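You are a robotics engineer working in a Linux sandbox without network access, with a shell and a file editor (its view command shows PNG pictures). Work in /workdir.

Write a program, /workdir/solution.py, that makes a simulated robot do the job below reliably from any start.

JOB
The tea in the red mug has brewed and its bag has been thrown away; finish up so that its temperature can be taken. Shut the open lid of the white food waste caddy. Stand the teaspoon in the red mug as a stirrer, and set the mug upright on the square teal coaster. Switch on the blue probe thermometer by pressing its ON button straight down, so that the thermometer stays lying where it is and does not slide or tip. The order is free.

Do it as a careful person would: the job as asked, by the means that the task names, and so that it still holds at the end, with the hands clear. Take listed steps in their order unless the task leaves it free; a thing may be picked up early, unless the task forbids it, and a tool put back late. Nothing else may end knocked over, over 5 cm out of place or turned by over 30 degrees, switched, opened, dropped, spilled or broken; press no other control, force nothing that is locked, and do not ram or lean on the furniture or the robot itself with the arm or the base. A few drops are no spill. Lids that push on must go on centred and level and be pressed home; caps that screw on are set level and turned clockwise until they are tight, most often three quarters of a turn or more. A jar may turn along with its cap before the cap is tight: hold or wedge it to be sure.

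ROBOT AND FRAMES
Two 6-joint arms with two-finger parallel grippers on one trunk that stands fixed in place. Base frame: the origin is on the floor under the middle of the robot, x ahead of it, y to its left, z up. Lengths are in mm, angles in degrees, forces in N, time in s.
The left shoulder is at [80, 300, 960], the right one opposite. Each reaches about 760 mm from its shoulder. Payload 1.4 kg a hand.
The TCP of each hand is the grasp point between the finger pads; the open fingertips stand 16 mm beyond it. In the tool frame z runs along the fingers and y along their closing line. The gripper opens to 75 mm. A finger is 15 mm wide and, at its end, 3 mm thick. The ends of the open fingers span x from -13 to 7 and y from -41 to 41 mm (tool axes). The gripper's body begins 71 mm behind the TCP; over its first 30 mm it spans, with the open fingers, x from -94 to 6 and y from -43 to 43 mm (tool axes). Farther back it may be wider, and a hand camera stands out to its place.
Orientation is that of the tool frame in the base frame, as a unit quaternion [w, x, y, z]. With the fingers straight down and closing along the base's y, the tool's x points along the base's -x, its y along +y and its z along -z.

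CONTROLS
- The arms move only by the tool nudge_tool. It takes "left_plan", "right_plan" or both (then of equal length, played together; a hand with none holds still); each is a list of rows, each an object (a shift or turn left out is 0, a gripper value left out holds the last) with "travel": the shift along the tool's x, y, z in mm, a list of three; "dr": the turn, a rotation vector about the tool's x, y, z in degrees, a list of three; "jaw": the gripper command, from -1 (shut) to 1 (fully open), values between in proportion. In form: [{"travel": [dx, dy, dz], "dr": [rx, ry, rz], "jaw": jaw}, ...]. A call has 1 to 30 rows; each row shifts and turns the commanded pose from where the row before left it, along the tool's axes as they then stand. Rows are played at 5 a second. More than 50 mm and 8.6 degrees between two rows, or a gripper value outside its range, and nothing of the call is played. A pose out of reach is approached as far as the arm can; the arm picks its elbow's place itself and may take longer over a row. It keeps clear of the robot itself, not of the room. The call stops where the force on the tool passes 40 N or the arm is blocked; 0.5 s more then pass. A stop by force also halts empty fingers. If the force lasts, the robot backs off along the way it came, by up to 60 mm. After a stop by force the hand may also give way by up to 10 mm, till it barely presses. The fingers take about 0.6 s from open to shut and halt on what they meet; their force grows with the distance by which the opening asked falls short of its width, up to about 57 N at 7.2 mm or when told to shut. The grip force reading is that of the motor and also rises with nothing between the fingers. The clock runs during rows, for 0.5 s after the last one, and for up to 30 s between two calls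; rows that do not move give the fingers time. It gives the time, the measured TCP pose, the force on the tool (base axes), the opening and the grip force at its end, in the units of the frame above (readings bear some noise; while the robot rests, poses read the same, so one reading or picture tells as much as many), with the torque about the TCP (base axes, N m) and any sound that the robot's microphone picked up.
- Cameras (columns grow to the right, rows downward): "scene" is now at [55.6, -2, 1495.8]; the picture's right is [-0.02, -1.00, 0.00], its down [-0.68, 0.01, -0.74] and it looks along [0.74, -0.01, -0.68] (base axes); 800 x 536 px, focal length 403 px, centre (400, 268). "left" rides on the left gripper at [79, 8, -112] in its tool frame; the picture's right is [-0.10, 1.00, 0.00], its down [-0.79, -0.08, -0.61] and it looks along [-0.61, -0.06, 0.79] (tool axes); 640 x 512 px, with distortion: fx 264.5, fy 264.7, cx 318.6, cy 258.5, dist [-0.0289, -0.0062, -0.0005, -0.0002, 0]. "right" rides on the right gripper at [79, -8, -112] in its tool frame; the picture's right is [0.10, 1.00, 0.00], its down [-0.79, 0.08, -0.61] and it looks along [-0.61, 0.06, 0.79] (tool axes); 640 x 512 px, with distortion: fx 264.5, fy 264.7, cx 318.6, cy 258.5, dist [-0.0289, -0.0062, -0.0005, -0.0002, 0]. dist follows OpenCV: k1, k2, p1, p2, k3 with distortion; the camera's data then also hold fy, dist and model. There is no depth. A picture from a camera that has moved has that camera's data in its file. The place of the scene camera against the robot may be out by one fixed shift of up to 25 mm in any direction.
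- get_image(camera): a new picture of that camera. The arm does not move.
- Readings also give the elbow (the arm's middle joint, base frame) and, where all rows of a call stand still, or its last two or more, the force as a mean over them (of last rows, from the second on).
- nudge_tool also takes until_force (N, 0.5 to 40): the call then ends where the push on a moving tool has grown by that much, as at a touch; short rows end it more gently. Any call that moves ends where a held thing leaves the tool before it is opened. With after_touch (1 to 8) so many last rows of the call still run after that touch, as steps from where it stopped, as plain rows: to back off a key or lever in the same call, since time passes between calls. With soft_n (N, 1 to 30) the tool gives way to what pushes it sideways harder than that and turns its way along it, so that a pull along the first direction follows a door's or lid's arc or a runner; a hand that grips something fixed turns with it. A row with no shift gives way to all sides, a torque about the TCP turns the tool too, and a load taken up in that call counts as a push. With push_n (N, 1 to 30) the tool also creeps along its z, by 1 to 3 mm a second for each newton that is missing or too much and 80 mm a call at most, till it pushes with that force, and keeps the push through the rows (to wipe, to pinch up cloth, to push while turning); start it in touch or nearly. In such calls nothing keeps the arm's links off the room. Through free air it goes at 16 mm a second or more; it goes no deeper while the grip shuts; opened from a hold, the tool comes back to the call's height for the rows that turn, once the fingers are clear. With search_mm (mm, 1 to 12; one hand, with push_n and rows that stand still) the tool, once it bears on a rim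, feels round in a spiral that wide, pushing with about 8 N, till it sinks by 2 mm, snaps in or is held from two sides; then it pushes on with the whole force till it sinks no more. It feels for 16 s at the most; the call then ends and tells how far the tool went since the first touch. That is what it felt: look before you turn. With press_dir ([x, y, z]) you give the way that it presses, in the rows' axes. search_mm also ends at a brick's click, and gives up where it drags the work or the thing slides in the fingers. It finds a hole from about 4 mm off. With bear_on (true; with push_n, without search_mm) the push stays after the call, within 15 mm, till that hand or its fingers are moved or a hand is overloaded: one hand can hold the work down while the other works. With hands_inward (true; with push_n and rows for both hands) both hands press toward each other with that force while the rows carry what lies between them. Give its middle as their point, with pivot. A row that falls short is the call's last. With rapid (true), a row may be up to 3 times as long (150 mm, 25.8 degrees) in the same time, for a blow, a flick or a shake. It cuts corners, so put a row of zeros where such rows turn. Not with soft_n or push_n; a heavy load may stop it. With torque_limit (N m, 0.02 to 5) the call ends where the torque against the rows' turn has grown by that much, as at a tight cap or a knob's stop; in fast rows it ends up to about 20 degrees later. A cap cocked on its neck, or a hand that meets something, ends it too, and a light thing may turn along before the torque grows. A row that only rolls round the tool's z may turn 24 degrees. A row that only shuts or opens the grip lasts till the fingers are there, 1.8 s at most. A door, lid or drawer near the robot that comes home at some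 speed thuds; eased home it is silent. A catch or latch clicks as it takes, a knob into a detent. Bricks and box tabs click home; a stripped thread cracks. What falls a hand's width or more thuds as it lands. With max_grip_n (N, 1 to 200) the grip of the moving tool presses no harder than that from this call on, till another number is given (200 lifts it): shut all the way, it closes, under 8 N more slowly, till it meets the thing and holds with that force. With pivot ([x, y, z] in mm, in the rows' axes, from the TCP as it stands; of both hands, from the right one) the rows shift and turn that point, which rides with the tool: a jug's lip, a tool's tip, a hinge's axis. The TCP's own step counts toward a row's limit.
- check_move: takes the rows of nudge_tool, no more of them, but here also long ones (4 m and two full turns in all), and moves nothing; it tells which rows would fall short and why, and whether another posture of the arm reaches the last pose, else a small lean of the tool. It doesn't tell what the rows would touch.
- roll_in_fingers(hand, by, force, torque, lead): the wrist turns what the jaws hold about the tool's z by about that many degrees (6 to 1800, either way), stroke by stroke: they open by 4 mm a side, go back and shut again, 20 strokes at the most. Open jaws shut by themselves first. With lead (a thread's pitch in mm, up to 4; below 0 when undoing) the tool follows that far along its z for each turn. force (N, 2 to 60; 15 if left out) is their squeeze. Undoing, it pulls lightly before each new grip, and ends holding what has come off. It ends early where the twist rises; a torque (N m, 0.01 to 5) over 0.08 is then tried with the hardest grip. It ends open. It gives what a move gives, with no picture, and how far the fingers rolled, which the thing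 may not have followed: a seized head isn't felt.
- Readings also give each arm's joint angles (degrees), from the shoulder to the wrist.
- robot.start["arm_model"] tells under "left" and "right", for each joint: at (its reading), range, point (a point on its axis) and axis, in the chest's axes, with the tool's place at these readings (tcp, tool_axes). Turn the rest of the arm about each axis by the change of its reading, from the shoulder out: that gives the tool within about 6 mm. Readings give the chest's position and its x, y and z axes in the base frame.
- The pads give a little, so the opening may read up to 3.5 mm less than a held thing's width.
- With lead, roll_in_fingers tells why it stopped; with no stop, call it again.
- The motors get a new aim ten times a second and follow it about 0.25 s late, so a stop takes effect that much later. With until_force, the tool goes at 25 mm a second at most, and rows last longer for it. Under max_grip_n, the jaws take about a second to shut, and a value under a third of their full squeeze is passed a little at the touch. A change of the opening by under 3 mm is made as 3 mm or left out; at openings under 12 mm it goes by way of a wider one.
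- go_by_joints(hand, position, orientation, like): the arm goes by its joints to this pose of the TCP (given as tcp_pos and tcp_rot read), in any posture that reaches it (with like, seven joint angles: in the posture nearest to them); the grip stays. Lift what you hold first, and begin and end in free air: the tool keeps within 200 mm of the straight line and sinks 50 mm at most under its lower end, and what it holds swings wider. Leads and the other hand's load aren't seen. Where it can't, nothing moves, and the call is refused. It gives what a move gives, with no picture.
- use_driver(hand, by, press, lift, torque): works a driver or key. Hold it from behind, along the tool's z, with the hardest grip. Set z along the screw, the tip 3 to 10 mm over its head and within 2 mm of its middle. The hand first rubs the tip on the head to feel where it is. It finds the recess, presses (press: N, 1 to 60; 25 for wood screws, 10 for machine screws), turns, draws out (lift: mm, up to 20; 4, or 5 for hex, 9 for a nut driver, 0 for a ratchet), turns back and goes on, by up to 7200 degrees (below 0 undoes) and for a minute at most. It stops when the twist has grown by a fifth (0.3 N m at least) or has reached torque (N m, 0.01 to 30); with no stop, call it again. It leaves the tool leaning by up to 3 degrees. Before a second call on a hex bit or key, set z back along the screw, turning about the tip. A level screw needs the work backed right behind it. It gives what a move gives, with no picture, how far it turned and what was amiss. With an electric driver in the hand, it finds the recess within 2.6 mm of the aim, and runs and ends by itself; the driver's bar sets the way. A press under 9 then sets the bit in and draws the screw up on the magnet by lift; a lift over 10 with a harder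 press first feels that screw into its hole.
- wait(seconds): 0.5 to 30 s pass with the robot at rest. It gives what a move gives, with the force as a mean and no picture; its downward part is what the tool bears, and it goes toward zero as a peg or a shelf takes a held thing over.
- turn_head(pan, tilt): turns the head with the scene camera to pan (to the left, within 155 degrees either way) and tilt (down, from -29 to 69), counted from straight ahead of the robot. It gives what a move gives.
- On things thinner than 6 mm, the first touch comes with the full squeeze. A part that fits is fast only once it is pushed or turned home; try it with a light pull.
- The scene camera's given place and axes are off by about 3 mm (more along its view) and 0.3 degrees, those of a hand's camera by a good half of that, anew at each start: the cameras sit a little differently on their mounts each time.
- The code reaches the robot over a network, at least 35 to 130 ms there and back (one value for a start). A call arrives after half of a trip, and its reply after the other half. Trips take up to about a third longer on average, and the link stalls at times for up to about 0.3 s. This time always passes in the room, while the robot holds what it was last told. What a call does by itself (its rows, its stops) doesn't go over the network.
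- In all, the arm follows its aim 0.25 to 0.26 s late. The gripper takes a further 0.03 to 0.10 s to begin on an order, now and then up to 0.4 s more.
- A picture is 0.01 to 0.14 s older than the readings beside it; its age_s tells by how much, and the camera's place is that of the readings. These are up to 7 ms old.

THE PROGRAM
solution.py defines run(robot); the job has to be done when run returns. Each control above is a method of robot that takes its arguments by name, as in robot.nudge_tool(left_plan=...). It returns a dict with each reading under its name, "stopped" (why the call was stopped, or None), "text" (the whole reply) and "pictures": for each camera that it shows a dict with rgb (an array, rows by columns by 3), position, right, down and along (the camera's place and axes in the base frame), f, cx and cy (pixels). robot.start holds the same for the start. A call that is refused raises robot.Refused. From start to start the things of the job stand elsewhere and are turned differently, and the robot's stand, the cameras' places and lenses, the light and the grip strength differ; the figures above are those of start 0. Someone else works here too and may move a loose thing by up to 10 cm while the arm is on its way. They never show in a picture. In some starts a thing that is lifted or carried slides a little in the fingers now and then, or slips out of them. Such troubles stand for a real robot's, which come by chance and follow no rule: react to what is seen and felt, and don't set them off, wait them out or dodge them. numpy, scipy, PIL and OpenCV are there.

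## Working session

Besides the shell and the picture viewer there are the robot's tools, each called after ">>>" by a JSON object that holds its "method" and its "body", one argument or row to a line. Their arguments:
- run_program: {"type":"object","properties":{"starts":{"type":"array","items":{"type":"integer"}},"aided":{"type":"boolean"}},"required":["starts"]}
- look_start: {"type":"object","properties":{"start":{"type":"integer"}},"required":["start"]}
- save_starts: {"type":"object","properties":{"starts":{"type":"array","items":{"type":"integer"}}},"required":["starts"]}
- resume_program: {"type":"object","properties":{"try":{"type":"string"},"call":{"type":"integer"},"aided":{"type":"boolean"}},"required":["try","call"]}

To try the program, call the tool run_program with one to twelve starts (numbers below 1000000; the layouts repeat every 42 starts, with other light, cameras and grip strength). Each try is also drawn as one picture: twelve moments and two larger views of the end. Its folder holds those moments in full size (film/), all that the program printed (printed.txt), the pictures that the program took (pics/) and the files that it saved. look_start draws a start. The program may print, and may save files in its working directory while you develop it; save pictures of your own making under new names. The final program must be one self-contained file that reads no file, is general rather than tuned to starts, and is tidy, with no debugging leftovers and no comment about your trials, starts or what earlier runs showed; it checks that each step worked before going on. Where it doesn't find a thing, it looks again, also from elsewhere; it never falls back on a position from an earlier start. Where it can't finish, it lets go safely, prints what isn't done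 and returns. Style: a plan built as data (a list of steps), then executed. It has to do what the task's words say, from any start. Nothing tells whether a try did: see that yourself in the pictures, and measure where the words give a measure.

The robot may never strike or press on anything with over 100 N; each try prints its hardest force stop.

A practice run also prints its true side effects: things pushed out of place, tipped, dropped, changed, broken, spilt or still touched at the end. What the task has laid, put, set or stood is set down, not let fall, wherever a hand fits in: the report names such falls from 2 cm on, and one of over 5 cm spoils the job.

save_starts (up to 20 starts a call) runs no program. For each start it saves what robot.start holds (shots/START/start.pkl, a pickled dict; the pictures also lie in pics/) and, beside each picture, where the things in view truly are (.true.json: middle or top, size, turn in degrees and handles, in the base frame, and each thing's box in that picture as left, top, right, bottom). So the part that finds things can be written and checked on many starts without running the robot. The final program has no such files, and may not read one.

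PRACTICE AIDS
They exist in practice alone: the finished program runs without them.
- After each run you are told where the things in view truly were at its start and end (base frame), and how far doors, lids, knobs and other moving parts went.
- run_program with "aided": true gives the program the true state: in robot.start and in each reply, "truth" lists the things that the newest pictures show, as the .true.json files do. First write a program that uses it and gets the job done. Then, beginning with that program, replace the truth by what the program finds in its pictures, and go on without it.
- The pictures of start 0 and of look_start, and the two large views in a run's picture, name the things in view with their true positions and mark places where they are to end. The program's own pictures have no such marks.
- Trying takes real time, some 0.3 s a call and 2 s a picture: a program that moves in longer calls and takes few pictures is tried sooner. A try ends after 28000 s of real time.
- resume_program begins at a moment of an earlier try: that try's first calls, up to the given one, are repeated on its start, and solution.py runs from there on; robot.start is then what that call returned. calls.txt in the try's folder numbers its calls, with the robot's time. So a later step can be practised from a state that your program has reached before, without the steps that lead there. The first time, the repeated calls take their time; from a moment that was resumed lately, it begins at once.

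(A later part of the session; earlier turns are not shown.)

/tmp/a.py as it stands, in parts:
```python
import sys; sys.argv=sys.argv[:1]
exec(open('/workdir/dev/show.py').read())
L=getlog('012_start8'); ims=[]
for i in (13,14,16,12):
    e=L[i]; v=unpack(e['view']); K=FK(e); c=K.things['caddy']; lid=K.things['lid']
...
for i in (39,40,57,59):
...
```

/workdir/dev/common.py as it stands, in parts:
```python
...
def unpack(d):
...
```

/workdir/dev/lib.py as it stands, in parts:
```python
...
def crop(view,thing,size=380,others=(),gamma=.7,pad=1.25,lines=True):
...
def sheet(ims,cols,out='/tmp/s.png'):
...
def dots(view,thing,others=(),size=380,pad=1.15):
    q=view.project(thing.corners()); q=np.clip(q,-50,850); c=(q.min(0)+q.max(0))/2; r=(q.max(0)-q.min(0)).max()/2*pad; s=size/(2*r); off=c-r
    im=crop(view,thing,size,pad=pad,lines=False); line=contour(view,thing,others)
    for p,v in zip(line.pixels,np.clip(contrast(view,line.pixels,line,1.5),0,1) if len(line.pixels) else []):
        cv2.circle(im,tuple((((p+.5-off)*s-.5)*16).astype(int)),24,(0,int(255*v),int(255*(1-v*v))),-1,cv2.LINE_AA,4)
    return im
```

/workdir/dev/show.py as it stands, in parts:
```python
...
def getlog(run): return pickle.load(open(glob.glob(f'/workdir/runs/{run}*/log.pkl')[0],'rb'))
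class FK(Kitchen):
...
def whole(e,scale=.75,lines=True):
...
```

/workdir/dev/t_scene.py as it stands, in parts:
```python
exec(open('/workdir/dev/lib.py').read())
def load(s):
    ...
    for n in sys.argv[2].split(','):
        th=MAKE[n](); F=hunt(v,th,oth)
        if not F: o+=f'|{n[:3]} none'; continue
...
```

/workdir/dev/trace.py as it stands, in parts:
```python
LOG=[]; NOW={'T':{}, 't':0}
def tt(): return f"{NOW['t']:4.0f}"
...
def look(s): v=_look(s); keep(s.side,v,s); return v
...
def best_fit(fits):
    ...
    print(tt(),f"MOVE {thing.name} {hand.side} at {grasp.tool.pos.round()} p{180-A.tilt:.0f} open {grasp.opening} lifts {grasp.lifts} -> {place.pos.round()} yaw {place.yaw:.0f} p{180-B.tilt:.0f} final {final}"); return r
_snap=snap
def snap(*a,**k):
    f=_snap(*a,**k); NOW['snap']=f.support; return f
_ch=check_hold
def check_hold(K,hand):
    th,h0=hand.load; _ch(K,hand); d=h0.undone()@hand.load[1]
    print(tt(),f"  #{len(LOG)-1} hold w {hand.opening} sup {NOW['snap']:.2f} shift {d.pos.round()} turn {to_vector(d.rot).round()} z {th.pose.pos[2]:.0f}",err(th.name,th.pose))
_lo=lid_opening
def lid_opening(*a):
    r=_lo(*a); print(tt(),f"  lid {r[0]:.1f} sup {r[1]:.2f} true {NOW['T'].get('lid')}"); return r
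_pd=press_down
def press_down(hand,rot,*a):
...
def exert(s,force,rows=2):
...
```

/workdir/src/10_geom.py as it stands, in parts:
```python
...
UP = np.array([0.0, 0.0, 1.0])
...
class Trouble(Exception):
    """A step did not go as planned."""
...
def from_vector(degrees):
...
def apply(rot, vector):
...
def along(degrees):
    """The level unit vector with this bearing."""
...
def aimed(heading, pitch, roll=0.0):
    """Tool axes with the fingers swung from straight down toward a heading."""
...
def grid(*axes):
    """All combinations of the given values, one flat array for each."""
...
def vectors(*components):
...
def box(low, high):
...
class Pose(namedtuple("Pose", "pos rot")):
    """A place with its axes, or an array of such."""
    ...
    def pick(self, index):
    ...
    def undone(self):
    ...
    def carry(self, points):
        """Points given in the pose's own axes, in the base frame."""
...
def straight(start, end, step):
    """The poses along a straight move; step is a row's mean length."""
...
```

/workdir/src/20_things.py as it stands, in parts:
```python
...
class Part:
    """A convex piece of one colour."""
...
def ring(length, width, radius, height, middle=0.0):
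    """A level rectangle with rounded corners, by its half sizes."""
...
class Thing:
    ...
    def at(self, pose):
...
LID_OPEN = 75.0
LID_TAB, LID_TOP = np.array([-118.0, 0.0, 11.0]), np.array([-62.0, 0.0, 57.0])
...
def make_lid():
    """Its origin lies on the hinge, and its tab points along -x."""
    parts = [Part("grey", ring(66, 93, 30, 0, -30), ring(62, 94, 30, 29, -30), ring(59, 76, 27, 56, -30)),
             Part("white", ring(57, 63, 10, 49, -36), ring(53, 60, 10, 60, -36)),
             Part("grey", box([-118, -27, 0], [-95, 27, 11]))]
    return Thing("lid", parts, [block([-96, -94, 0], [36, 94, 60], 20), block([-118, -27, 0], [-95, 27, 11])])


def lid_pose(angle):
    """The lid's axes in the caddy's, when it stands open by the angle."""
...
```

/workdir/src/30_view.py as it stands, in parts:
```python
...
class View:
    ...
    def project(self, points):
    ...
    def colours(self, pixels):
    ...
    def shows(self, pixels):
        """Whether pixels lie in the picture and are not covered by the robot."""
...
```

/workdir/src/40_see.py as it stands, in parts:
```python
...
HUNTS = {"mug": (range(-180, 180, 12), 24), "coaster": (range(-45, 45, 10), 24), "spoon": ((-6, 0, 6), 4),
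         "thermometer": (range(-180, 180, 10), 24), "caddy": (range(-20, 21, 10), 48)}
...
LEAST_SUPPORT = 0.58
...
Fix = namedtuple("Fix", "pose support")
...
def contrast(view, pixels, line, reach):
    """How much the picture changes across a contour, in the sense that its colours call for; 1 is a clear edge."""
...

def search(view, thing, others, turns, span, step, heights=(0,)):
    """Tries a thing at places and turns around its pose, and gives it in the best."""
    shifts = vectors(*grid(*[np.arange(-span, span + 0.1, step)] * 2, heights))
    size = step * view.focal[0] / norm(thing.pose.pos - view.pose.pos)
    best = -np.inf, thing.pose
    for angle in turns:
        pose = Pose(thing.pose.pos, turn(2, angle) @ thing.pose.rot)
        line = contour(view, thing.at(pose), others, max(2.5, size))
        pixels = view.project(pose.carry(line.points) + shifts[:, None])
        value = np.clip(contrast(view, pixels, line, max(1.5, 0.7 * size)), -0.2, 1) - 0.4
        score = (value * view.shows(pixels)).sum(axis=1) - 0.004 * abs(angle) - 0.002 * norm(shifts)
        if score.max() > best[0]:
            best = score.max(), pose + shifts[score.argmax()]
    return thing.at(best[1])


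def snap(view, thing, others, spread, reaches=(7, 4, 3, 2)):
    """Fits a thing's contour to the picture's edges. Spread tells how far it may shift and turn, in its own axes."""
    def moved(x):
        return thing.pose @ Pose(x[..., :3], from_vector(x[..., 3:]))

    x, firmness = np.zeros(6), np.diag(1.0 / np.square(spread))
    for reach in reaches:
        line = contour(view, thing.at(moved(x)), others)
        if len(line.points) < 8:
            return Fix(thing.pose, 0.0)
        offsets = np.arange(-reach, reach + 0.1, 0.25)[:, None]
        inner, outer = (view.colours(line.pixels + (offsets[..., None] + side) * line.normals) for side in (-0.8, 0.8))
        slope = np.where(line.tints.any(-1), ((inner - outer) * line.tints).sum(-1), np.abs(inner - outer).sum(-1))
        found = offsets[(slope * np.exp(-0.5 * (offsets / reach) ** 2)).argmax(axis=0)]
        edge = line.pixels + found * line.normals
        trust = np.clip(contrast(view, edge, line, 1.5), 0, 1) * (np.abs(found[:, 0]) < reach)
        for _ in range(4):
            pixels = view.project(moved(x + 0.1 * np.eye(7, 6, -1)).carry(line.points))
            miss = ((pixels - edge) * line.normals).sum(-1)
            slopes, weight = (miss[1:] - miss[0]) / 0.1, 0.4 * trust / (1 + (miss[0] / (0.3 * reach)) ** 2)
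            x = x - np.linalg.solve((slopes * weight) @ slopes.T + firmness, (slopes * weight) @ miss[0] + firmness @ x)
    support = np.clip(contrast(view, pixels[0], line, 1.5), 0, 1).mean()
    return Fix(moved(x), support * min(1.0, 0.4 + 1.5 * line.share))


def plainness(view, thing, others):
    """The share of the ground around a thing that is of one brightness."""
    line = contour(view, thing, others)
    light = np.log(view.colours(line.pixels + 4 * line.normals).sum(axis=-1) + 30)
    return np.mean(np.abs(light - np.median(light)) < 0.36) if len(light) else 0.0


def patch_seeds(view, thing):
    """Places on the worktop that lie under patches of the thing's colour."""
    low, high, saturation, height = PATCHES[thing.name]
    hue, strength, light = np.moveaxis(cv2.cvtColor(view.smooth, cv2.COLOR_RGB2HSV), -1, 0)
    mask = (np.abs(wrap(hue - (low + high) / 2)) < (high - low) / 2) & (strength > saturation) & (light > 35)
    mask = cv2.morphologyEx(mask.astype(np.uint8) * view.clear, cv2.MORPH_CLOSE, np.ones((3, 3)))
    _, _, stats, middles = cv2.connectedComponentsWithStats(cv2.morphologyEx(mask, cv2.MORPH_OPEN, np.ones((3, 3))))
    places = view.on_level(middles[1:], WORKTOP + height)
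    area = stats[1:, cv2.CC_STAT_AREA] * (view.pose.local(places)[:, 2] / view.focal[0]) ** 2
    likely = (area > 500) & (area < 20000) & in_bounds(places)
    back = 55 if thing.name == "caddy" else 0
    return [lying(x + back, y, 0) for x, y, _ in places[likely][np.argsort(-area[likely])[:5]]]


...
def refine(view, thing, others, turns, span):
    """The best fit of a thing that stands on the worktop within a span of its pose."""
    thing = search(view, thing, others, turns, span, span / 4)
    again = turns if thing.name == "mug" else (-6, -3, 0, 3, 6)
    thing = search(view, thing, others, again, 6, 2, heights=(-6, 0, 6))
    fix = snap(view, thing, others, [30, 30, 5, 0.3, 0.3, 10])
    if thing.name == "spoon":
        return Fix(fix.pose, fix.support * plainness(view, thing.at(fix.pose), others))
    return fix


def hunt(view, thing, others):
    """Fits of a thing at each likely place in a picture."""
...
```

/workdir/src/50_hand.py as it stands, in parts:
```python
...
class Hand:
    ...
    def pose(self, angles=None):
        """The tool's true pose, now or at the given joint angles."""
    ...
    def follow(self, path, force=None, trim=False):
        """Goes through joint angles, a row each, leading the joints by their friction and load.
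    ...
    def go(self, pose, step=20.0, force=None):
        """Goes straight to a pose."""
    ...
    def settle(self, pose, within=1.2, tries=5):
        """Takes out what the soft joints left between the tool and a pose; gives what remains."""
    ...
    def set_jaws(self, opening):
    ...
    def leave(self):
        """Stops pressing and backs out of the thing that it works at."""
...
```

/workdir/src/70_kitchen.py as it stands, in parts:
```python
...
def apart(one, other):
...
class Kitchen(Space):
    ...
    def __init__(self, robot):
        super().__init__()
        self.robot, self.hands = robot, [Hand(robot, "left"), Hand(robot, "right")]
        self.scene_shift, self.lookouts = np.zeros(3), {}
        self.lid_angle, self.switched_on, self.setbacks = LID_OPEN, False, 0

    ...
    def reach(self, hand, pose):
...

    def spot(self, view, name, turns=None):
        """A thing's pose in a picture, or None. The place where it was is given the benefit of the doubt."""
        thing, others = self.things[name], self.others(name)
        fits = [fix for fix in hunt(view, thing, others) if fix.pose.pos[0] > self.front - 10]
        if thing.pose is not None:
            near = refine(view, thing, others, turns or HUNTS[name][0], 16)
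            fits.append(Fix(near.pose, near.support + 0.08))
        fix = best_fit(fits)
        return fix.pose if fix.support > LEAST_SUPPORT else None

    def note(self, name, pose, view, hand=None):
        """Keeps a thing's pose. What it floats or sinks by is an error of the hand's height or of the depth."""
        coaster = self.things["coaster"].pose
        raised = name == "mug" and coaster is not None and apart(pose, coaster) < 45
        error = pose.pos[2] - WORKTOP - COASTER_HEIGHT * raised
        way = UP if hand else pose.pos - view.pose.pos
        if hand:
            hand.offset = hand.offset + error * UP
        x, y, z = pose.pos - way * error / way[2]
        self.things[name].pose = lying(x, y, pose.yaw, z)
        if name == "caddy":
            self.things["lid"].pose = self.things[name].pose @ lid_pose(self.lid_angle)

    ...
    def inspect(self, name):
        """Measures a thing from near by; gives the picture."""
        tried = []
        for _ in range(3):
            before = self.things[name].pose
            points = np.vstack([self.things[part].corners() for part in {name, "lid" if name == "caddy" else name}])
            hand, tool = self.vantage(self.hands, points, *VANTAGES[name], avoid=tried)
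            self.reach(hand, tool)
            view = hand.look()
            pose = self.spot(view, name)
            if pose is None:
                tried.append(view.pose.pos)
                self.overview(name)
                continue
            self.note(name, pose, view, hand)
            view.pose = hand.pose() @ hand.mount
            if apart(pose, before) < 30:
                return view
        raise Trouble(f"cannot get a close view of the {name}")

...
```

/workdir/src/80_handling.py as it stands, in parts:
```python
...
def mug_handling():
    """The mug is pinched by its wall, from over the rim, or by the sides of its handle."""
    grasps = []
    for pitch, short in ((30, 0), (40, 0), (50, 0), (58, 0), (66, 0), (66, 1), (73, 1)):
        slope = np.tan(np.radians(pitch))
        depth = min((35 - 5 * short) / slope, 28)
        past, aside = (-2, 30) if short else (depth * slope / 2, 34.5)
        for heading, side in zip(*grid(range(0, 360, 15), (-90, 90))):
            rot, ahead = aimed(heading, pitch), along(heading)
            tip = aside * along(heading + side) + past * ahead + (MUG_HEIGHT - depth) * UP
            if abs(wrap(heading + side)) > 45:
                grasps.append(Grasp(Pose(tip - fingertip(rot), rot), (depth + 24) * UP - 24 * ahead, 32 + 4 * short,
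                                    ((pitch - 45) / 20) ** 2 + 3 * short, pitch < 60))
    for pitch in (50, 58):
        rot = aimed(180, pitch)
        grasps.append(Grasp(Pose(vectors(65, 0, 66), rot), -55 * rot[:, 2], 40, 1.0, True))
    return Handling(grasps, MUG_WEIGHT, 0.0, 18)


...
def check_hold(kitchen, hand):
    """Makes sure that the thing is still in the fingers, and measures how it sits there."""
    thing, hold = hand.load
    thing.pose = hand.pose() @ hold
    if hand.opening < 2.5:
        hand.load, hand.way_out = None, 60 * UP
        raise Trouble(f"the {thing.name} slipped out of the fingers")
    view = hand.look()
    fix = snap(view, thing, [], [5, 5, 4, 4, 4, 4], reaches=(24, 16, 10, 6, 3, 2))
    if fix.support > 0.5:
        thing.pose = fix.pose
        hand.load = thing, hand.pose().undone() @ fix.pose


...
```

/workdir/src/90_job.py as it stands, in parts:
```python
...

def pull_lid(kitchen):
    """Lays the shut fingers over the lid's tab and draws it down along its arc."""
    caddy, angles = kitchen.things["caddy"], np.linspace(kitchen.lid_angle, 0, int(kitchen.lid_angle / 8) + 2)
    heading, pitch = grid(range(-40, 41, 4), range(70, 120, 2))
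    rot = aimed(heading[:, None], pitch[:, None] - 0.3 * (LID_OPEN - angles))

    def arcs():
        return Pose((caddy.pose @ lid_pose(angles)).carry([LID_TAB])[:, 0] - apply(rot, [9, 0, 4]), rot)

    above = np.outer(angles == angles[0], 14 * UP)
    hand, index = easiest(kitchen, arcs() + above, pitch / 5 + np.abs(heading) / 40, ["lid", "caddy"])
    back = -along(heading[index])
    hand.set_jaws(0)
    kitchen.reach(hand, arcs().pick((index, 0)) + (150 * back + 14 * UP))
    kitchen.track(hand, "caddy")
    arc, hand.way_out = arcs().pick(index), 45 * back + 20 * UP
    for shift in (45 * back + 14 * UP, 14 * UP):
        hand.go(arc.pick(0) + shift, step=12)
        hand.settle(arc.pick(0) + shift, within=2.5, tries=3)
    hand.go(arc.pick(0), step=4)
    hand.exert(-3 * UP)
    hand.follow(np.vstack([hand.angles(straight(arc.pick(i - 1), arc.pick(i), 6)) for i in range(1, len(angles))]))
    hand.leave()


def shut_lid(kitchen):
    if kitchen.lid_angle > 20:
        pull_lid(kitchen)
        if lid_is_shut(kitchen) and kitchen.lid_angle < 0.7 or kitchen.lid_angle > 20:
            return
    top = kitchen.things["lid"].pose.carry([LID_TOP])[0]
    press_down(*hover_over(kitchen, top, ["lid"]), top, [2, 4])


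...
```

View /tmp/s.png

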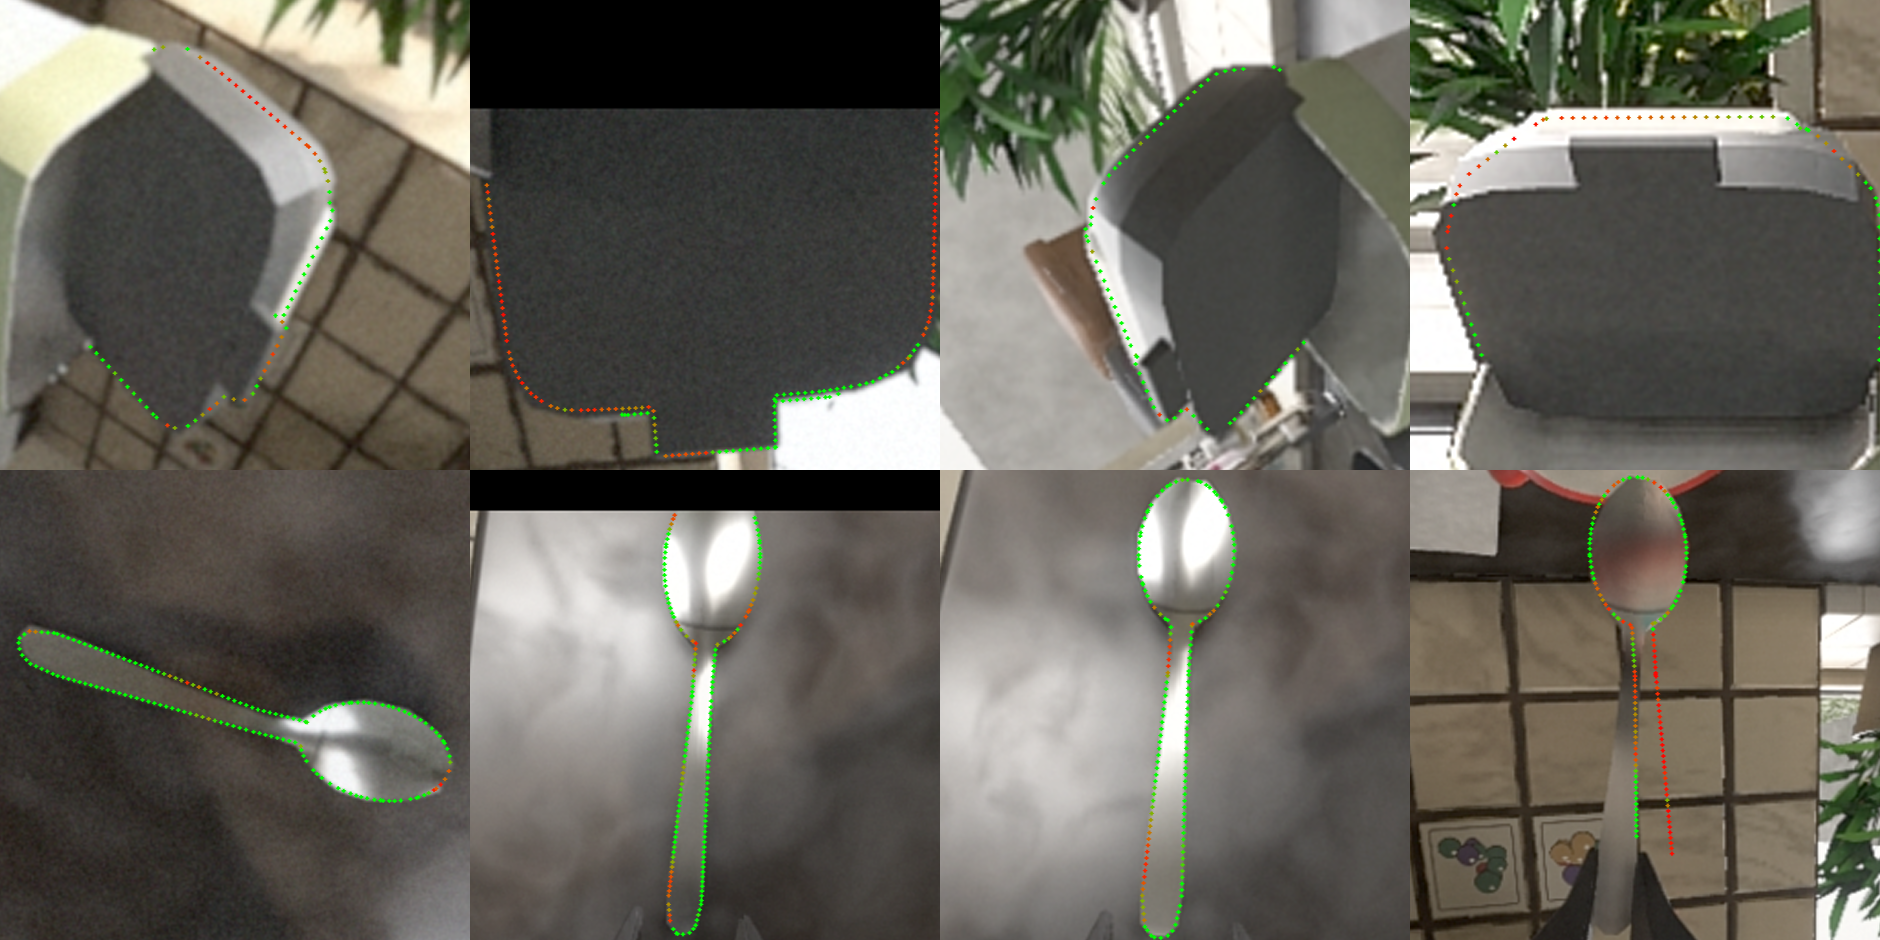

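```bash
cd /workdir && python3 - <<'EOF'
p='src/20_things.py'; s=open(p).read()
s=s.replace('''             Part("grey", box([-118, -27, 0], [-95, 27, 11]))]''','''             Part("grey", box([-118, -27, 0], [-95, 27, 11])),
             Part("shade", ring(66, 93, 30, -0.1, -30), ring(66, 93, 30, 0.1, -30)),
             Part("shade", box([-118, -27, -0.1], [-95, 27, 0.1]))]''')
open(p,'w').write(s)
p='src/40_see.py'; s=open(p).read()
s=s.replace('''def search(view''','''def clarity(view, pixels, line):
    """From 0 to 1, how clearly the picture has an edge at each point of a contour; mere texture doesn't count."""
    def step(offsets):
        return np.abs(np.log((view.colours(pixels + offsets) + 10) / (view.colours(pixels - offsets) + 10))).max(axis=-1)

    plain = (step(1.5 * line.normals) - step(1.5 * line.normals[:, ::-1] * [1, -1])) / 0.16
    return np.clip(np.where(line.tints.any(-1), contrast(view, pixels, line, 1.5), plain), 0, 1)


def search(view''')
s=s.replace("trust = np.clip(contrast(view, edge, line, 1.5), 0, 1) *","trust = clarity(view, edge, line) *")
s=s.replace('''    support = np.clip(contrast(view, pixels[0], line, 1.5), 0, 1).mean()
    return Fix(moved(x), support * min(1.0, 0.4 + 1.5 * line.share))''','''    return Fix(moved(x), clarity(view, pixels[0], line).mean() * min(1.0, 0.4 + 1.5 * line.share))''')
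s=s.replace('''def snap(view, thing, others, spread, reaches=(7, 4, 3, 2)):
    """Fits a thing's contour to the picture's edges. Spread tells how far it may shift and turn, in its own axes."""
    def moved(x):
        return thing.pose @ Pose(x[..., :3], from_vector(x[..., 3:]))

''','''def snap(view, thing, others, spread, reaches=(7, 4, 3, 2), pivot=None):
    """Fits a thing's contour to the picture's edges.

    Spread tells how far it may shift and turn, in its own axes or those of a pivot."""
    def moved(x):
        return pivot @ Pose(x[..., :3], from_vector(x[..., 3:])) @ pivot.undone() @ thing.pose

    pivot = pivot or thing.pose
''')
a=s.index('def plainness'); b=s.index('def patch_seeds')
s=s[:a]+'''def plainness(view, spoon):
    """The share of a spoon's length along which the ground is alike on both its sides."""
    x = np.linspace(-70, 70, 20)
    sides = vectors(x, np.where(x > 20, 21, 13) * np.array([[1], [-1]]), 0)
    pixels = view.project(spoon.carry(sides))
    light = np.log(view.colours(pixels).sum(axis=-1) + 30)
    return np.mean((np.abs(light[0] - light[1]) < 0.45) | ~view.shows(pixels).all(axis=0))


'''+s[b:]
s=s.replace("fix.support * plainness(view, thing.at(fix.pose), others)","fix.support * plainness(view, fix.pose)")
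open(p,'w').write(s)
p='dev/lib.py'; s=open(p).read()
s=s.replace("np.clip(contrast(view,line.pixels,line,1.5),0,1)","clarity(view,line.pixels,line)")
open(p,'w').write(s)
p='dev/t_scene.py'; s=open(p).read()
s=s.replace("F=hunt(v,th,oth)","F=sorted([f for f in hunt(v,th,oth) if f.pose.pos[0]>T['caddy'][0]-300 and (n!='spoon' or f.pose.pos[1]<T['caddy'][1]+150)],key=lambda f:-f.support)")
open(p,'w').write(s)
EOF
python3 /tmp/a.py | sed 's/np.float..//g'
(python3 dev/t_scene.py 'range(16)' mug,caddy,coaster,thermometer,spoon > /tmp/o1 & python3 dev/t_scene.py 'range(16,32)' mug,caddy,coaster,thermometer,spoon > /tmp/o2; wait); cat /tmp/o1 /tmp/o2 | awk -F'|' '{printf "%s", substr($1,1,3); for(i=2;i<=5;i++) printf "%s ", substr($i,length($i)-9,9); print $6}' | paste - -
```

```text
13 inspect 0.8129425 [(0, (0.33)), (8, (0.35)), (16, (0.27)), (24, (0.17)), (32, (0.34)), (40, (0.34)), (48, (0.36)), (56, (0.43)), (64, (0.42)), (72, (0.81)), (80, (0.8))]
14 track 0.0 [(0, (0.16)), (8, (0.13)), (16, (0.13)), (24, (0.25)), (32, (0.21)), (40, (0.23)), (48, (0.28)), (56, (0.33)), (64, (0.63)), (72, (0.66)), (80, (0.65))]
16 inspect 0.7870411 [(0, (0.31)), (8, (0.24)), (16, (0.22)), (24, (0.16)), (32, (0.4)), (40, (0.43)), (48, (0.37)), (56, (0.35)), (64, (0.37)), (72, (0.83)), (80, (0.82))]
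12 views 0.86251736 [(0, (0.26)), (8, (0.25)), (16, (0.31)), (24, (0.22)), (32, (0.19)), (40, (0.26)), (48, (0.43)), (56, (0.45)), (64, (0.42)), (72, (0.74)), (80, (0.72))]
 0 0.79/0.00 0.83/0.42 1.00/0.00 0.91/0.00 spo  10, 10,   0 0.86/0.45  -1	 1 0.79/0.21 0.82/0.38 1.00/0.00 0.97/0.00 spo   8,  4,   1 0.87/0.18  5
 2 0.75/0.00 0.85/0.40 1.00/0.00 0.84/0.00 spo  19,-17,   1 0.76/0.52  15	 3 0.65/0.00 0.85/0.35 1.00/0.00 0.88/0.00 spo  -9,-10,   0 0.95/0.61  -13
 4 0.84/0.00 0.80/0.31 1.00/0.00 0.81/0.00 spo   7, 14,   0 0.89/0.55  -1	 5 0.72/0.00 0.89/0.43 1.00/0.00 0.90/0.00 spo  26, -7,  -1 0.86/0.52  11
 6 0.82/0.00 0.82/0.35 1.00/0.00 0.87/0.00 spo  15, -7,   1 0.92/0.61  3	 7 0.70/0.00 0.86/0.40 1.00/0.00 0.96/0.00 spo -20,  8,   1 0.79/0.00  -19
 8 0.72/0.00 0.80/0.42 1.00/0.00 the none spo -18,  3,   1 0.97/0.23  -29	 9 0.80/0.00 0.85/0.41 0.88/0.00 0.93/0.00 spo   2, 13,   0 0.93/0.56  -1
10 0.79/0.00 0.86/0.36 1.00/0.00 0.68/0.00 spo   6,-14,  -1 0.89/0.43  -9	11 0.78/0.00 0.87/0.38 1.00/0.00 the none spo -14,-18,   1 0.96/0.12  -21
12 0.85/0.00 0.85/0.34 0.99/0.00 0.84/0.00 spo   4,-20,   0 0.92/0.45  -11	13 0.88/0.00 0.87/0.29 1.00/0.00 0.75/0.00 spo -17, 15,  -0 0.93/0.25  -29
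14 0.87/0.00 0.83/0.40 1.00/0.00 0.95/0.00 spo  -8,  4,   0 0.89/0.55  -23	15 0.68/0.00 0.86/0.34 1.00/0.00 0.88/0.00 spo  -2,  8,   1 0.87/0.48  -15
16 0.88/0.00 0.86/0.41 1.00/0.00 0.82/0.00 spo  18,-12,   1 0.91/0.61  15	17 0.86/0.00 0.82/0.37 1.00/0.00 0.97/0.00 spo  -3, 15,  -1 0.92/0.44  -1
18 0.75/0.00 0.80/0.30 1.00/0.00 0.95/0.00 spo -15,-16,  -1 0.97/0.29  -21	19 0.72/0.39 0.81/0.38 0.98/0.00 0.78/0.00 spo   2,-17,   0 0.93/0.57  -1
20 0.75/0.00 0.87/0.38 1.00/0.00 0.96/0.00 spo  22, -1,   1 0.85/0.59  19	21 0.64/0.00 0.86/0.39 1.00/0.00 0.96/0.00 spo  20, 10,  -0 0.97/0.52  17
22 0.71/0.00 0.85/0.35 1.00/0.21 0.98/0.33 spo  -8, 10,  -0 0.68/0.19  -17	23 0.83/0.00 0.79/0.35 1.00/0.00 0.90/0.00 spo   7, 12,  -0 0.96/0.51  -1
24 0.79/0.00 0.85/0.34 1.00/0.00 0.88/0.00 spo -11,  6,  -0 0.95/0.36  -21	25 0.77/0.00 0.82/0.31 1.00/0.00 0.96/0.00 spo   6, 20,  -1 0.89/0.17  -7
26 0.89/0.00 0.86/0.35 1.00/0.00 0.74/0.00 spo  14, -1,   1 0.95/0.69  3	27 0.76/0.00 0.85/0.32 1.00/0.00 0.76/0.00 spo  11,  0,  -0 0.94/0.58  9
28 0.76/0.00 0.82/0.51 1.00/0.00 0.94/0.00 spo   9,-11,   1 0.87/0.71  9	29 0.71/0.00 0.78/0.41 1.00/0.00 0.88/0.00 spo  13,-12,   0 0.64/0.52  11
30 0.75/0.00 0.83/0.41 1.00/0.00 0.84/0.00 spo  17,  3,  -1 0.93/0.60  13	31 0.72/0.00 0.80/0.45 1.00/0.00 0.96/0.00 spo  -4,-13,  -1 0.91/0.27  -15
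```

```bash
cd /workdir && python3 - <<'EOF'
p='src/70_kitchen.py'; s=open(p).read()
a=s.index('    def spot(self'); b=s.index('    def note(self')
s=s[:a]+'''    def spot(self, view, name, turns=None):
        """A thing's pose in a picture, or None. It is sought first where it was."""
        thing, others, fits = self.things[name], self.others(name), []
        if thing.pose is not None:
            near = refine(view, thing, others, turns or HUNTS[name][0], 16)
            if near.support > LEAST_SUPPORT + 0.14:
                return near.pose
            fits.append(Fix(near.pose, near.support + 0.08))
        caddy = self.things["caddy"].pose
        for pose, support in hunt(view, thing, others):
            on_drainer = name == "spoon" and caddy is not None and pose.pos[1] > caddy.pos[1] + 150
            if pose.pos[0] > self.front - 10 and not on_drainer:
                fits.append(Fix(pose, support - 0.25 * any(apart(pose, place) < 25 for place in self.doubted[name])))
        fix = best_fit(fits)
        return fix.pose if fix.support > LEAST_SUPPORT else None

'''+s[b:]
s=s.replace('''        self.scene_shift, self.lookouts = np.zeros(3), {}
''','''        self.scene_shift, self.lookouts, self.doubted = np.zeros(3), {}, {name: [] for name in self.things}
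''')
s=s.replace('''        raise Trouble(f"cannot get a close view of the {name}")''','''        self.doubted[name].append(before)
        self.things[name].pose = None if name == "spoon" else self.things[name].pose
        raise Trouble(f"cannot get a close view of the {name}")''')
open(p,'w').write(s)
p='src/80_handling.py'; s=open(p).read()
s=s.replace("fix = snap(view, thing, [], [5, 5, 4, 4, 4, 4], reaches=(24, 16, 10, 6, 3, 2))","fix = snap(view, thing, [], [6, 1, 6, 1.5, 6, 1], reaches=(20, 14, 9, 6, 3, 2), pivot=hand.pose())")
s=s.replace("past, aside = (-2, 30) if short else (depth * slope / 2, 34.5)","past, aside = (-4, 29) if short else (min(depth * slope / 2, 10), 34)")
open(p,'w').write(s)
p='src/90_job.py'; s=open(p).read()
a=s.index('def pull_lid'); b=s.index('def shut_lid')
s=s[:a]+'''def pull_lid(kitchen):
    """Lays the shut fingers over the lid's tab and draws it down along its arc."""
    caddy, lid = kitchen.things["caddy"], kitchen.things["lid"]
    angles = np.linspace(kitchen.lid_angle, 0, int(kitchen.lid_angle / 8) + 2)
    heading, pitch = grid(range(-40, 41, 4), range(70, 120, 2))
    rot = aimed(heading[:, None], pitch[:, None] - 0.3 * (LID_OPEN - angles))
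    arcs = Pose((caddy.pose @ lid_pose(angles)).carry([LID_TAB])[:, 0] - apply(rot, [9, 0, 4]), rot)
    above = np.outer(angles == angles[0], 14 * UP)
    hand, index = easiest(kitchen, arcs + above, pitch / 5 + np.abs(heading) / 40, ["lid", "caddy"])
    arc, back = arcs.pick(index), -along(heading[index])
    hand.set_jaws(0)
    kitchen.reach(hand, arc.pick(0) + (60 * back + 14 * UP))
    hand.settle(arc.pick(0) + (60 * back + 14 * UP), within=3)
    fix = snap(hand.look(), lid, [caddy], [4, 4, 4, 0.3, 0.3, 0.3], reaches=(14, 9, 6, 3, 2))
    if fix.support < 0.45:
        raise Trouble("the lid is not where it was")
    arc, hand.way_out = arc + (fix.pose.pos - lid.pose.pos), 45 * back + 20 * UP
    hand.go(arc.pick(0) + 14 * UP, step=10)
    hand.settle(arc.pick(0) + 14 * UP, within=2.5, tries=3)
    hand.go(arc.pick(0), step=4)
    hand.exert(-3 * UP)
    hand.follow(np.vstack([hand.angles(straight(arc.pick(i - 1), arc.pick(i), 6)) for i in range(1, len(angles))]))
    hand.leave()


'''+s[b:]
open(p,'w').write(s)
p='dev/trace.py'; s=open(p).read()
s=s.replace("_snap=snap\ndef snap(*a,**k):\n    f=_snap(*a,**k); NOW['snap']=f.support; return f","""_snap=snap
def snap(*a,**k):
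    f=_snap(*a,**k); NOW['snap']=NOW['sup']=f.support
    if _s._getframe(1).f_code.co_name=='pull_lid': print(tt(),f"  #{len(LOG)-1} lid track {f.support:.2f}",f.pose.pos-a[1].pose.pos)
    return f
_rf=refine
def refine(*a):
    f=_rf(*a); NOW['sup']=f.support; return f
_ea=easiest
def easiest(K,tools,*a):
    h,i=_ea(K,tools,*a); print(tt(),'EASIEST',a[1],h.side,'p%.0f'%(180-tools.pick((i,0)).tilt)); return h,i""")
open(p,'w').write(s)
EOF
./build.sh src/*.py dev/common.py dev/trace.py
cat > /tmp/a.py <<'EOF'
import sys; sys.argv=sys.argv[:1]
exec(open('/workdir/dev/show.py').read())
L=getlog('012_start8'); ims=[]
for i in (61,62,37,34):
    e=L[i]; v=unpack(e['view']); K=FK(e); m=K.things['mug']
    if i==34: ims.append(cv2.resize(whole(e,1)[:,64:576],(400,400)))
    else: ims.append(crop(v,m,400,pad=1.1,lines=False))
sheet(ims,4)
EOF
python3 /tmp/a.py
```

```text
(no output)
```

View /tmp/s.png

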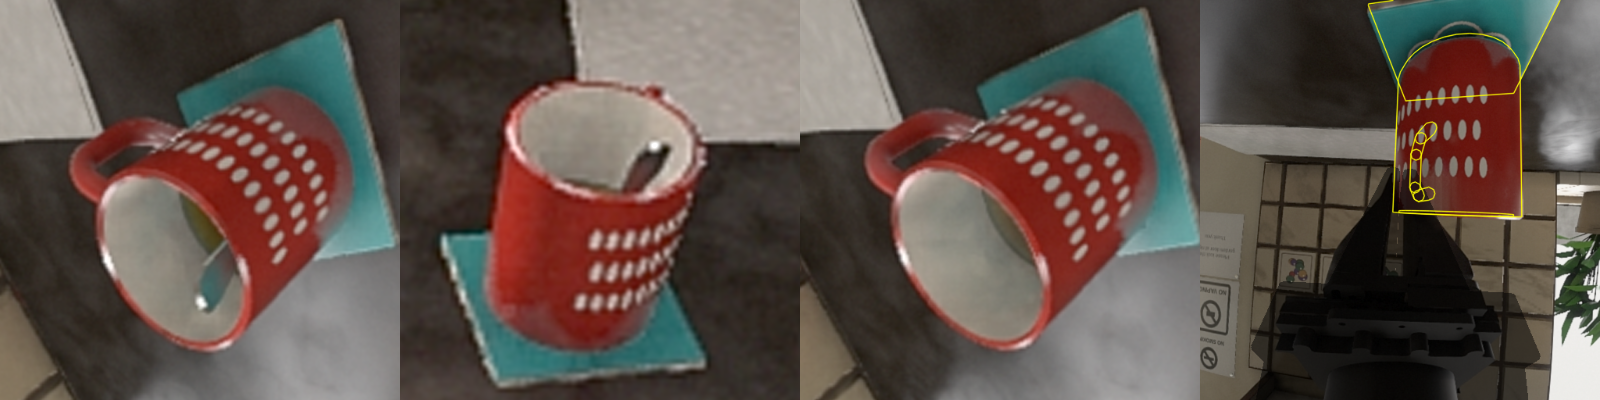

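>>> {"method": "run_program", "body": {
  "starts": [19,3],
  "aided": true
}}

```text
start 19: the program ran to its end; ended at 489 s after 248 calls; force stops 0; side effects: none; picture: runs/013_start19/film.png
truly, at the start (base frame, mm): caddy lid middle [758.0, 250.0, 1155.0], turned to 75.0 degrees (shut 0.0, open 75.0); probe thermometer button middle [508.0, -132.0, 918.0], slid to -0.0 (shut 0.0, open 3.0); teaspoon middle [605.0, 71.0, 905.0], turned 160.0 degrees; mug middle [758.0, 44.0, 946.0], turned -58.0 degrees; coaster middle [701.0, -297.0, 903.0], turned 96.0 degrees; probe thermometer middle [507.0, -223.0, 908.0], turned -90.0 degrees; cleaning cloth middle [571.0, 565.0, 906.0], its own corners [[543.0, 692.0, 904.0], [508.0, 456.0, 904.0], [511.0, 455.0, 906.0], [545.0, 689.0, 906.0]], 56% lying open; food waste caddy middle [710.0, 250.0, 1008.0], turned -90.0 degrees
truly, at the end (base frame, mm): caddy lid middle [710.0, 250.0, 1145.0], turned to -0.0 degrees (shut 0.0, open 75.0); probe thermometer button middle [508.0, -137.0, 918.0], slid to -0.0 (shut 0.0, open 3.0); teaspoon middle [727.0, -297.0, 976.0], turned 173.0 degrees; mug middle [696.0, -312.0, 952.0], turned -104.0 degrees; coaster middle [701.0, -297.0, 903.0], turned 96.0 degrees; probe thermometer middle [506.0, -228.0, 908.0], turned -91.0 degrees; cleaning cloth middle [571.0, 565.0, 906.0], its own corners [[543.0, 692.0, 904.0], [508.0, 456.0, 904.0], [511.0, 455.0, 906.0], [545.0, 689.0, 906.0]], 56% lying open
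truly, parts that move: caddy lid turns from 0 (shut) to 75 (open) degrees: 75 at the start, -0 to 75 on the way, -0 at the end; probe thermometer button slides from 0 (shut) to 3 (open) mm: -0 at the start, -0 to 1.4 on the way, -0 at the end; end cupboard door turns from 0 (shut) to 105 (open) degrees: 0 at the start, 0 to 0 on the way, 0 at the end
sup 0.60 dz 1 moved 3 err [0, -3, 0] yaw 0 tilt 0/0
 261   #38 hold w 11.0 sup 0.44 shift [0. 0. 0.] turn [0. 0. 0.] z 917 err [1, -2, 5] yaw -0 tilt 1/1
 267   #39 hold w 11.0 sup 0.38 shift [0. 0. 0.] turn [0. 0. 0.] z 924 err [2, -5, 5] yaw -1 tilt 1/2
 299   #44 inspect mug r sup 0.73 dz -1 moved 1 err [2, -6, 0] yaw 1 tilt 0/0
 299   #44 mug_is_on_coaster coaster S sup 0.97 dz 1 moved 3 err [0, -7, 0] yaw -0 tilt 0/0
 312   #46 inspect spoon l sup 0.67 dz -1 moved 2 err [6, -3, 0] yaw 1 tilt 0/0
 312 MOVE spoon left at [-4. -0. 15.] p40 open 30 lifts True -> [476.  30. 900.] yaw 80 p40 final False
 322   #47 track spoon l sup 0.97 dz 0 moved 1 err [4, -3, 0] yaw -1 tilt 0/0
 332   #48 hold w 8.2 sup 0.76 shift [-4.  0.  4.] turn [-0.  4.  0.] z 932 err [3, -4, 3] yaw -0 tilt 4/2
 338   #49 hold w 8.2 sup 0.85 shift [-1. -0. -2.] turn [-0. -2.  0.] z 926 err [2, -4, 1] yaw 0 tilt 3/3
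 359   #52 inspect spoon l sup 0.82 dz -0 moved 3 err [5, -5, 0] yaw 0 tilt 0/0
 359 MOVE spoon right at [-32.   0.  15.] p40 open 30 lifts True -> [561. -90. 900.] yaw -40 p40 final False
 371   #53 track spoon r sup 0.89 dz 5 moved 8 err [-2, -8, 0] yaw -0 tilt 0/0
 385   #54 hold w 10.3 sup 0.63 shift [1. 0. 1.] turn [ 0. -0.  1.] z 926 err [-2, -9, 2] yaw -1 tilt 0/1
 393   #55 hold w 10.3 sup 0.82 shift [-3. -0.  1.] turn [ 0.  0. -0.] z 901 err [-8, 1, 2] yaw -0 tilt 6/7
While trying to stand the teaspoon in the mug: a pose is out of the right arm's reach
 404   #57 glance spoon S sup 0.92 dz 0 moved 17 err [3, -4, 0] yaw 1 tilt 0/0
 410   #58 inspect spoon r sup 0.62 dz -2 moved 8 err [-5, -3, 0] yaw 0 tilt 0/0
 410 MOVE spoon right at [-46.   0.  16.] p20 open 30 lifts True -> [ 709. -300.  979.] yaw -117 p70 final True
 420   #59 track spoon r sup 0.95 dz 5 moved 5 err [0, -3, 0] yaw 0 tilt 0/0
 432   #60 hold w 11.4 sup 0.98 shift [ 3. -1.  2.] turn [-0. -2. -1.] z 928 err [1, -6, -1] yaw -0 tilt 1/1
 439   #61 hold w 11.4 sup 0.72 shift [1. 0. 0.] turn [ 0.  2. -0.] z 1081 err [1, -6, 60] yaw 3 tilt 92/91
 455   #63 inspect mug r sup 0.59 dz -8 moved 2 err [2, -5, 0] yaw 1 tilt 0/0
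 462   #64 glance spoon S sup 0.80 dz 85 moved 22 err [119, -57, -11] yaw 106 tilt 0/74
 469   #65 inspect thermometer r sup 0.92 dz -0 moved 7 err [-3, -3, 0] yaw -0 tilt 0/0
 469 EASIEST ['thermometer', 'worktop'] right p14
 473   #66 track thermometer r sup 0.95 dz 1 moved 1 err [-3, -4, 0] yaw -0 tilt 0/0
 481   heard click
 484 PRESSED right p14 -3.5
The job is done.
 489 END 67

start 3: the program ran to its end; ended at 495 s after 229 calls; force stops 0; side effects: none; picture: runs/013_start3/film.png
truly, at the start (base frame, mm): caddy lid middle [708.0, 250.0, 1155.0], turned to 75.0 degrees (shut 0.0, open 75.0); probe thermometer button middle [439.0, -166.0, 918.0], slid to -0.0 (shut 0.0, open 3.0); teaspoon middle [488.0, 111.0, 905.0], turned -42.0 degrees; mug middle [661.0, -84.0, 946.0], turned 162.0 degrees; coaster middle [650.0, -289.0, 903.0], turned 14.0 degrees; probe thermometer middle [476.0, -250.0, 908.0], turned -66.0 degrees; cleaning cloth middle [521.0, 565.0, 906.0], its own corners [[493.0, 692.0, 904.0], [458.0, 456.0, 904.0], [461.0, 455.0, 906.0], [495.0, 689.0, 906.0]], 56% lying open; food waste caddy middle [660.0, 250.0, 1008.0], turned -90.0 degrees; dishwasher door middle [430.0, 500.0, 520.0], turned to -0.0 degrees (shut 0.0, open 88.0); end cupboard door middle [409.0, -87.0, 511.0], turned to 0.0 degrees (shut 0.0, open 105.0)
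truly, at the end (base frame, mm): caddy lid middle [659.0, 250.0, 1145.0], turned to -0.0 degrees (shut 0.0, open 75.0); probe thermometer button middle [439.0, -166.0, 918.0], slid to -0.0 (shut 0.0, open 3.0); teaspoon middle [461.0, 89.0, 905.0], turned 100.0 degrees; mug middle [652.0, -272.0, 952.0], turned 113.0 degrees; coaster middle [652.0, -289.0, 903.0], turned 14.0 degrees; probe thermometer middle [476.0, -250.0, 908.0], turned -67.0 degrees; cleaning cloth middle [521.0, 565.0, 906.0], its own corners [[493.0, 692.0, 904.0], [458.0, 456.0, 904.0], [461.0, 455.0, 906.0], [495.0, 689.0, 906.0]], 56% lying open
truly, parts that move: caddy lid turns from 0 (shut) to 75 (open) degrees: 75 at the start, -0 to 75 on the way, -0 at the end; probe thermometer button slides from 0 (shut) to 3 (open) mm: -0 at the start, -0 to 2 on the way, -0 at the end; dishwasher door turns from 0 (shut) to 88 (open) degrees: -0 at the start, -0 to -0 on the way, -0 at the end; end cupboard door turns from 0 (shut) to 105 (open) degrees: 0 at the start, 0 to 0 on the way, 0 at the end
 z 930 err [1, 0, 1] yaw 0 tilt 1/1
 271   #41 inspect spoon l sup 0.86 dz 1 moved 1 err [1, 2, 0] yaw 0 tilt 0/0
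 271 MOVE spoon left at [-4. -0. 16.] p20 open 30 lifts True -> [464.  90. 900.] yaw 100 p20 final False
 276   #42 track spoon l sup 0.82 dz -2 moved 5 err [3, 6, 0] yaw -0 tilt 0/0
 291   #43 hold w 8.2 sup 0.77 shift [-3. -0.  1.] turn [-0. -0. -0.] z 926 err [3, 3, 0] yaw -0 tilt 0/0
 294   #44 hold w 8.2 sup 0.94 shift [-1. -0.  0.] turn [-0.  1. -0.] z 928 err [3, 2, 2] yaw -0 tilt 1/1
 314   #47 inspect spoon l sup 0.98 dz 2 moved 3 err [0, 0, 0] yaw 1 tilt 0/0
 314 MOVE spoon right at [-49.   0.  16.] p28 open 30 lifts True -> [ 670. -290.  979.] yaw -0 p70 final True
While trying to stand the teaspoon in the mug: the spoon is not where it was
 338   #50 inspect spoon l sup 0.97 dz -1 moved 0 err [1, 0, 0] yaw 1 tilt 0/0
 338 MOVE spoon right at [-49.   0.  16.] p28 open 30 lifts True -> [ 670. -290.  979.] yaw -0 p70 final True
While trying to stand the teaspoon in the mug: the spoon is not where it was
 363   #53 inspect spoon l sup 0.97 dz 0 moved 0 err [1, 0, 0] yaw 1 tilt 0/0
 363 MOVE spoon right at [-46.   0.  16.] p20 open 30 lifts True -> [ 674. -290.  979.] yaw -117 p70 final True
While trying to stand the teaspoon in the mug: the spoon is not where it was
 388   #56 inspect spoon l sup 0.97 dz -0 moved 0 err [1, 0, 0] yaw 1 tilt 0/0
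 388 MOVE spoon right at [-51.   0.  15.] p35 open 30 lifts True -> [ 670. -290.  979.] yaw -0 p63 final True
While trying to stand the teaspoon in the mug: the spoon is not where it was
 413   #59 inspect spoon l sup 0.97 dz 0 moved 0 err [1, 0, 0] yaw 1 tilt 0/0
 413 MOVE spoon right at [-46.   0.  16.] p20 open 30 lifts True -> [ 674. -290.  979.] yaw -117 p70 final True
While trying to stand the teaspoon in the mug: the spoon is not where it was
 438   #62 inspect spoon l sup 0.98 dz 0 moved 0 err [0, 0, 0] yaw 1 tilt 0/0
 438 MOVE spoon right at [-51.   0.  15.] p35 open 30 lifts True -> [ 670. -290.  979.] yaw -0 p63 final True
While trying to stand the teaspoon in the mug: the spoon is not where it was
 463   #65 inspect spoon l sup 0.96 dz -1 moved 0 err [1, 0, 0] yaw 1 tilt 0/0
 472   #67 inspect thermometer r sup 0.96 dz 1 moved 1 err [2, 0, 0] yaw -0 tilt 0/0
 472 EASIEST ['thermometer', 'worktop'] right p8
 476   #68 track thermometer r sup 0.90 dz -0 moved 0 err [2, 0, 0] yaw -1 tilt 0/0
 488   heard click
 491 PRESSED right p8 -2.0
Not done: stand the teaspoon in the mug
 495 END 69
```

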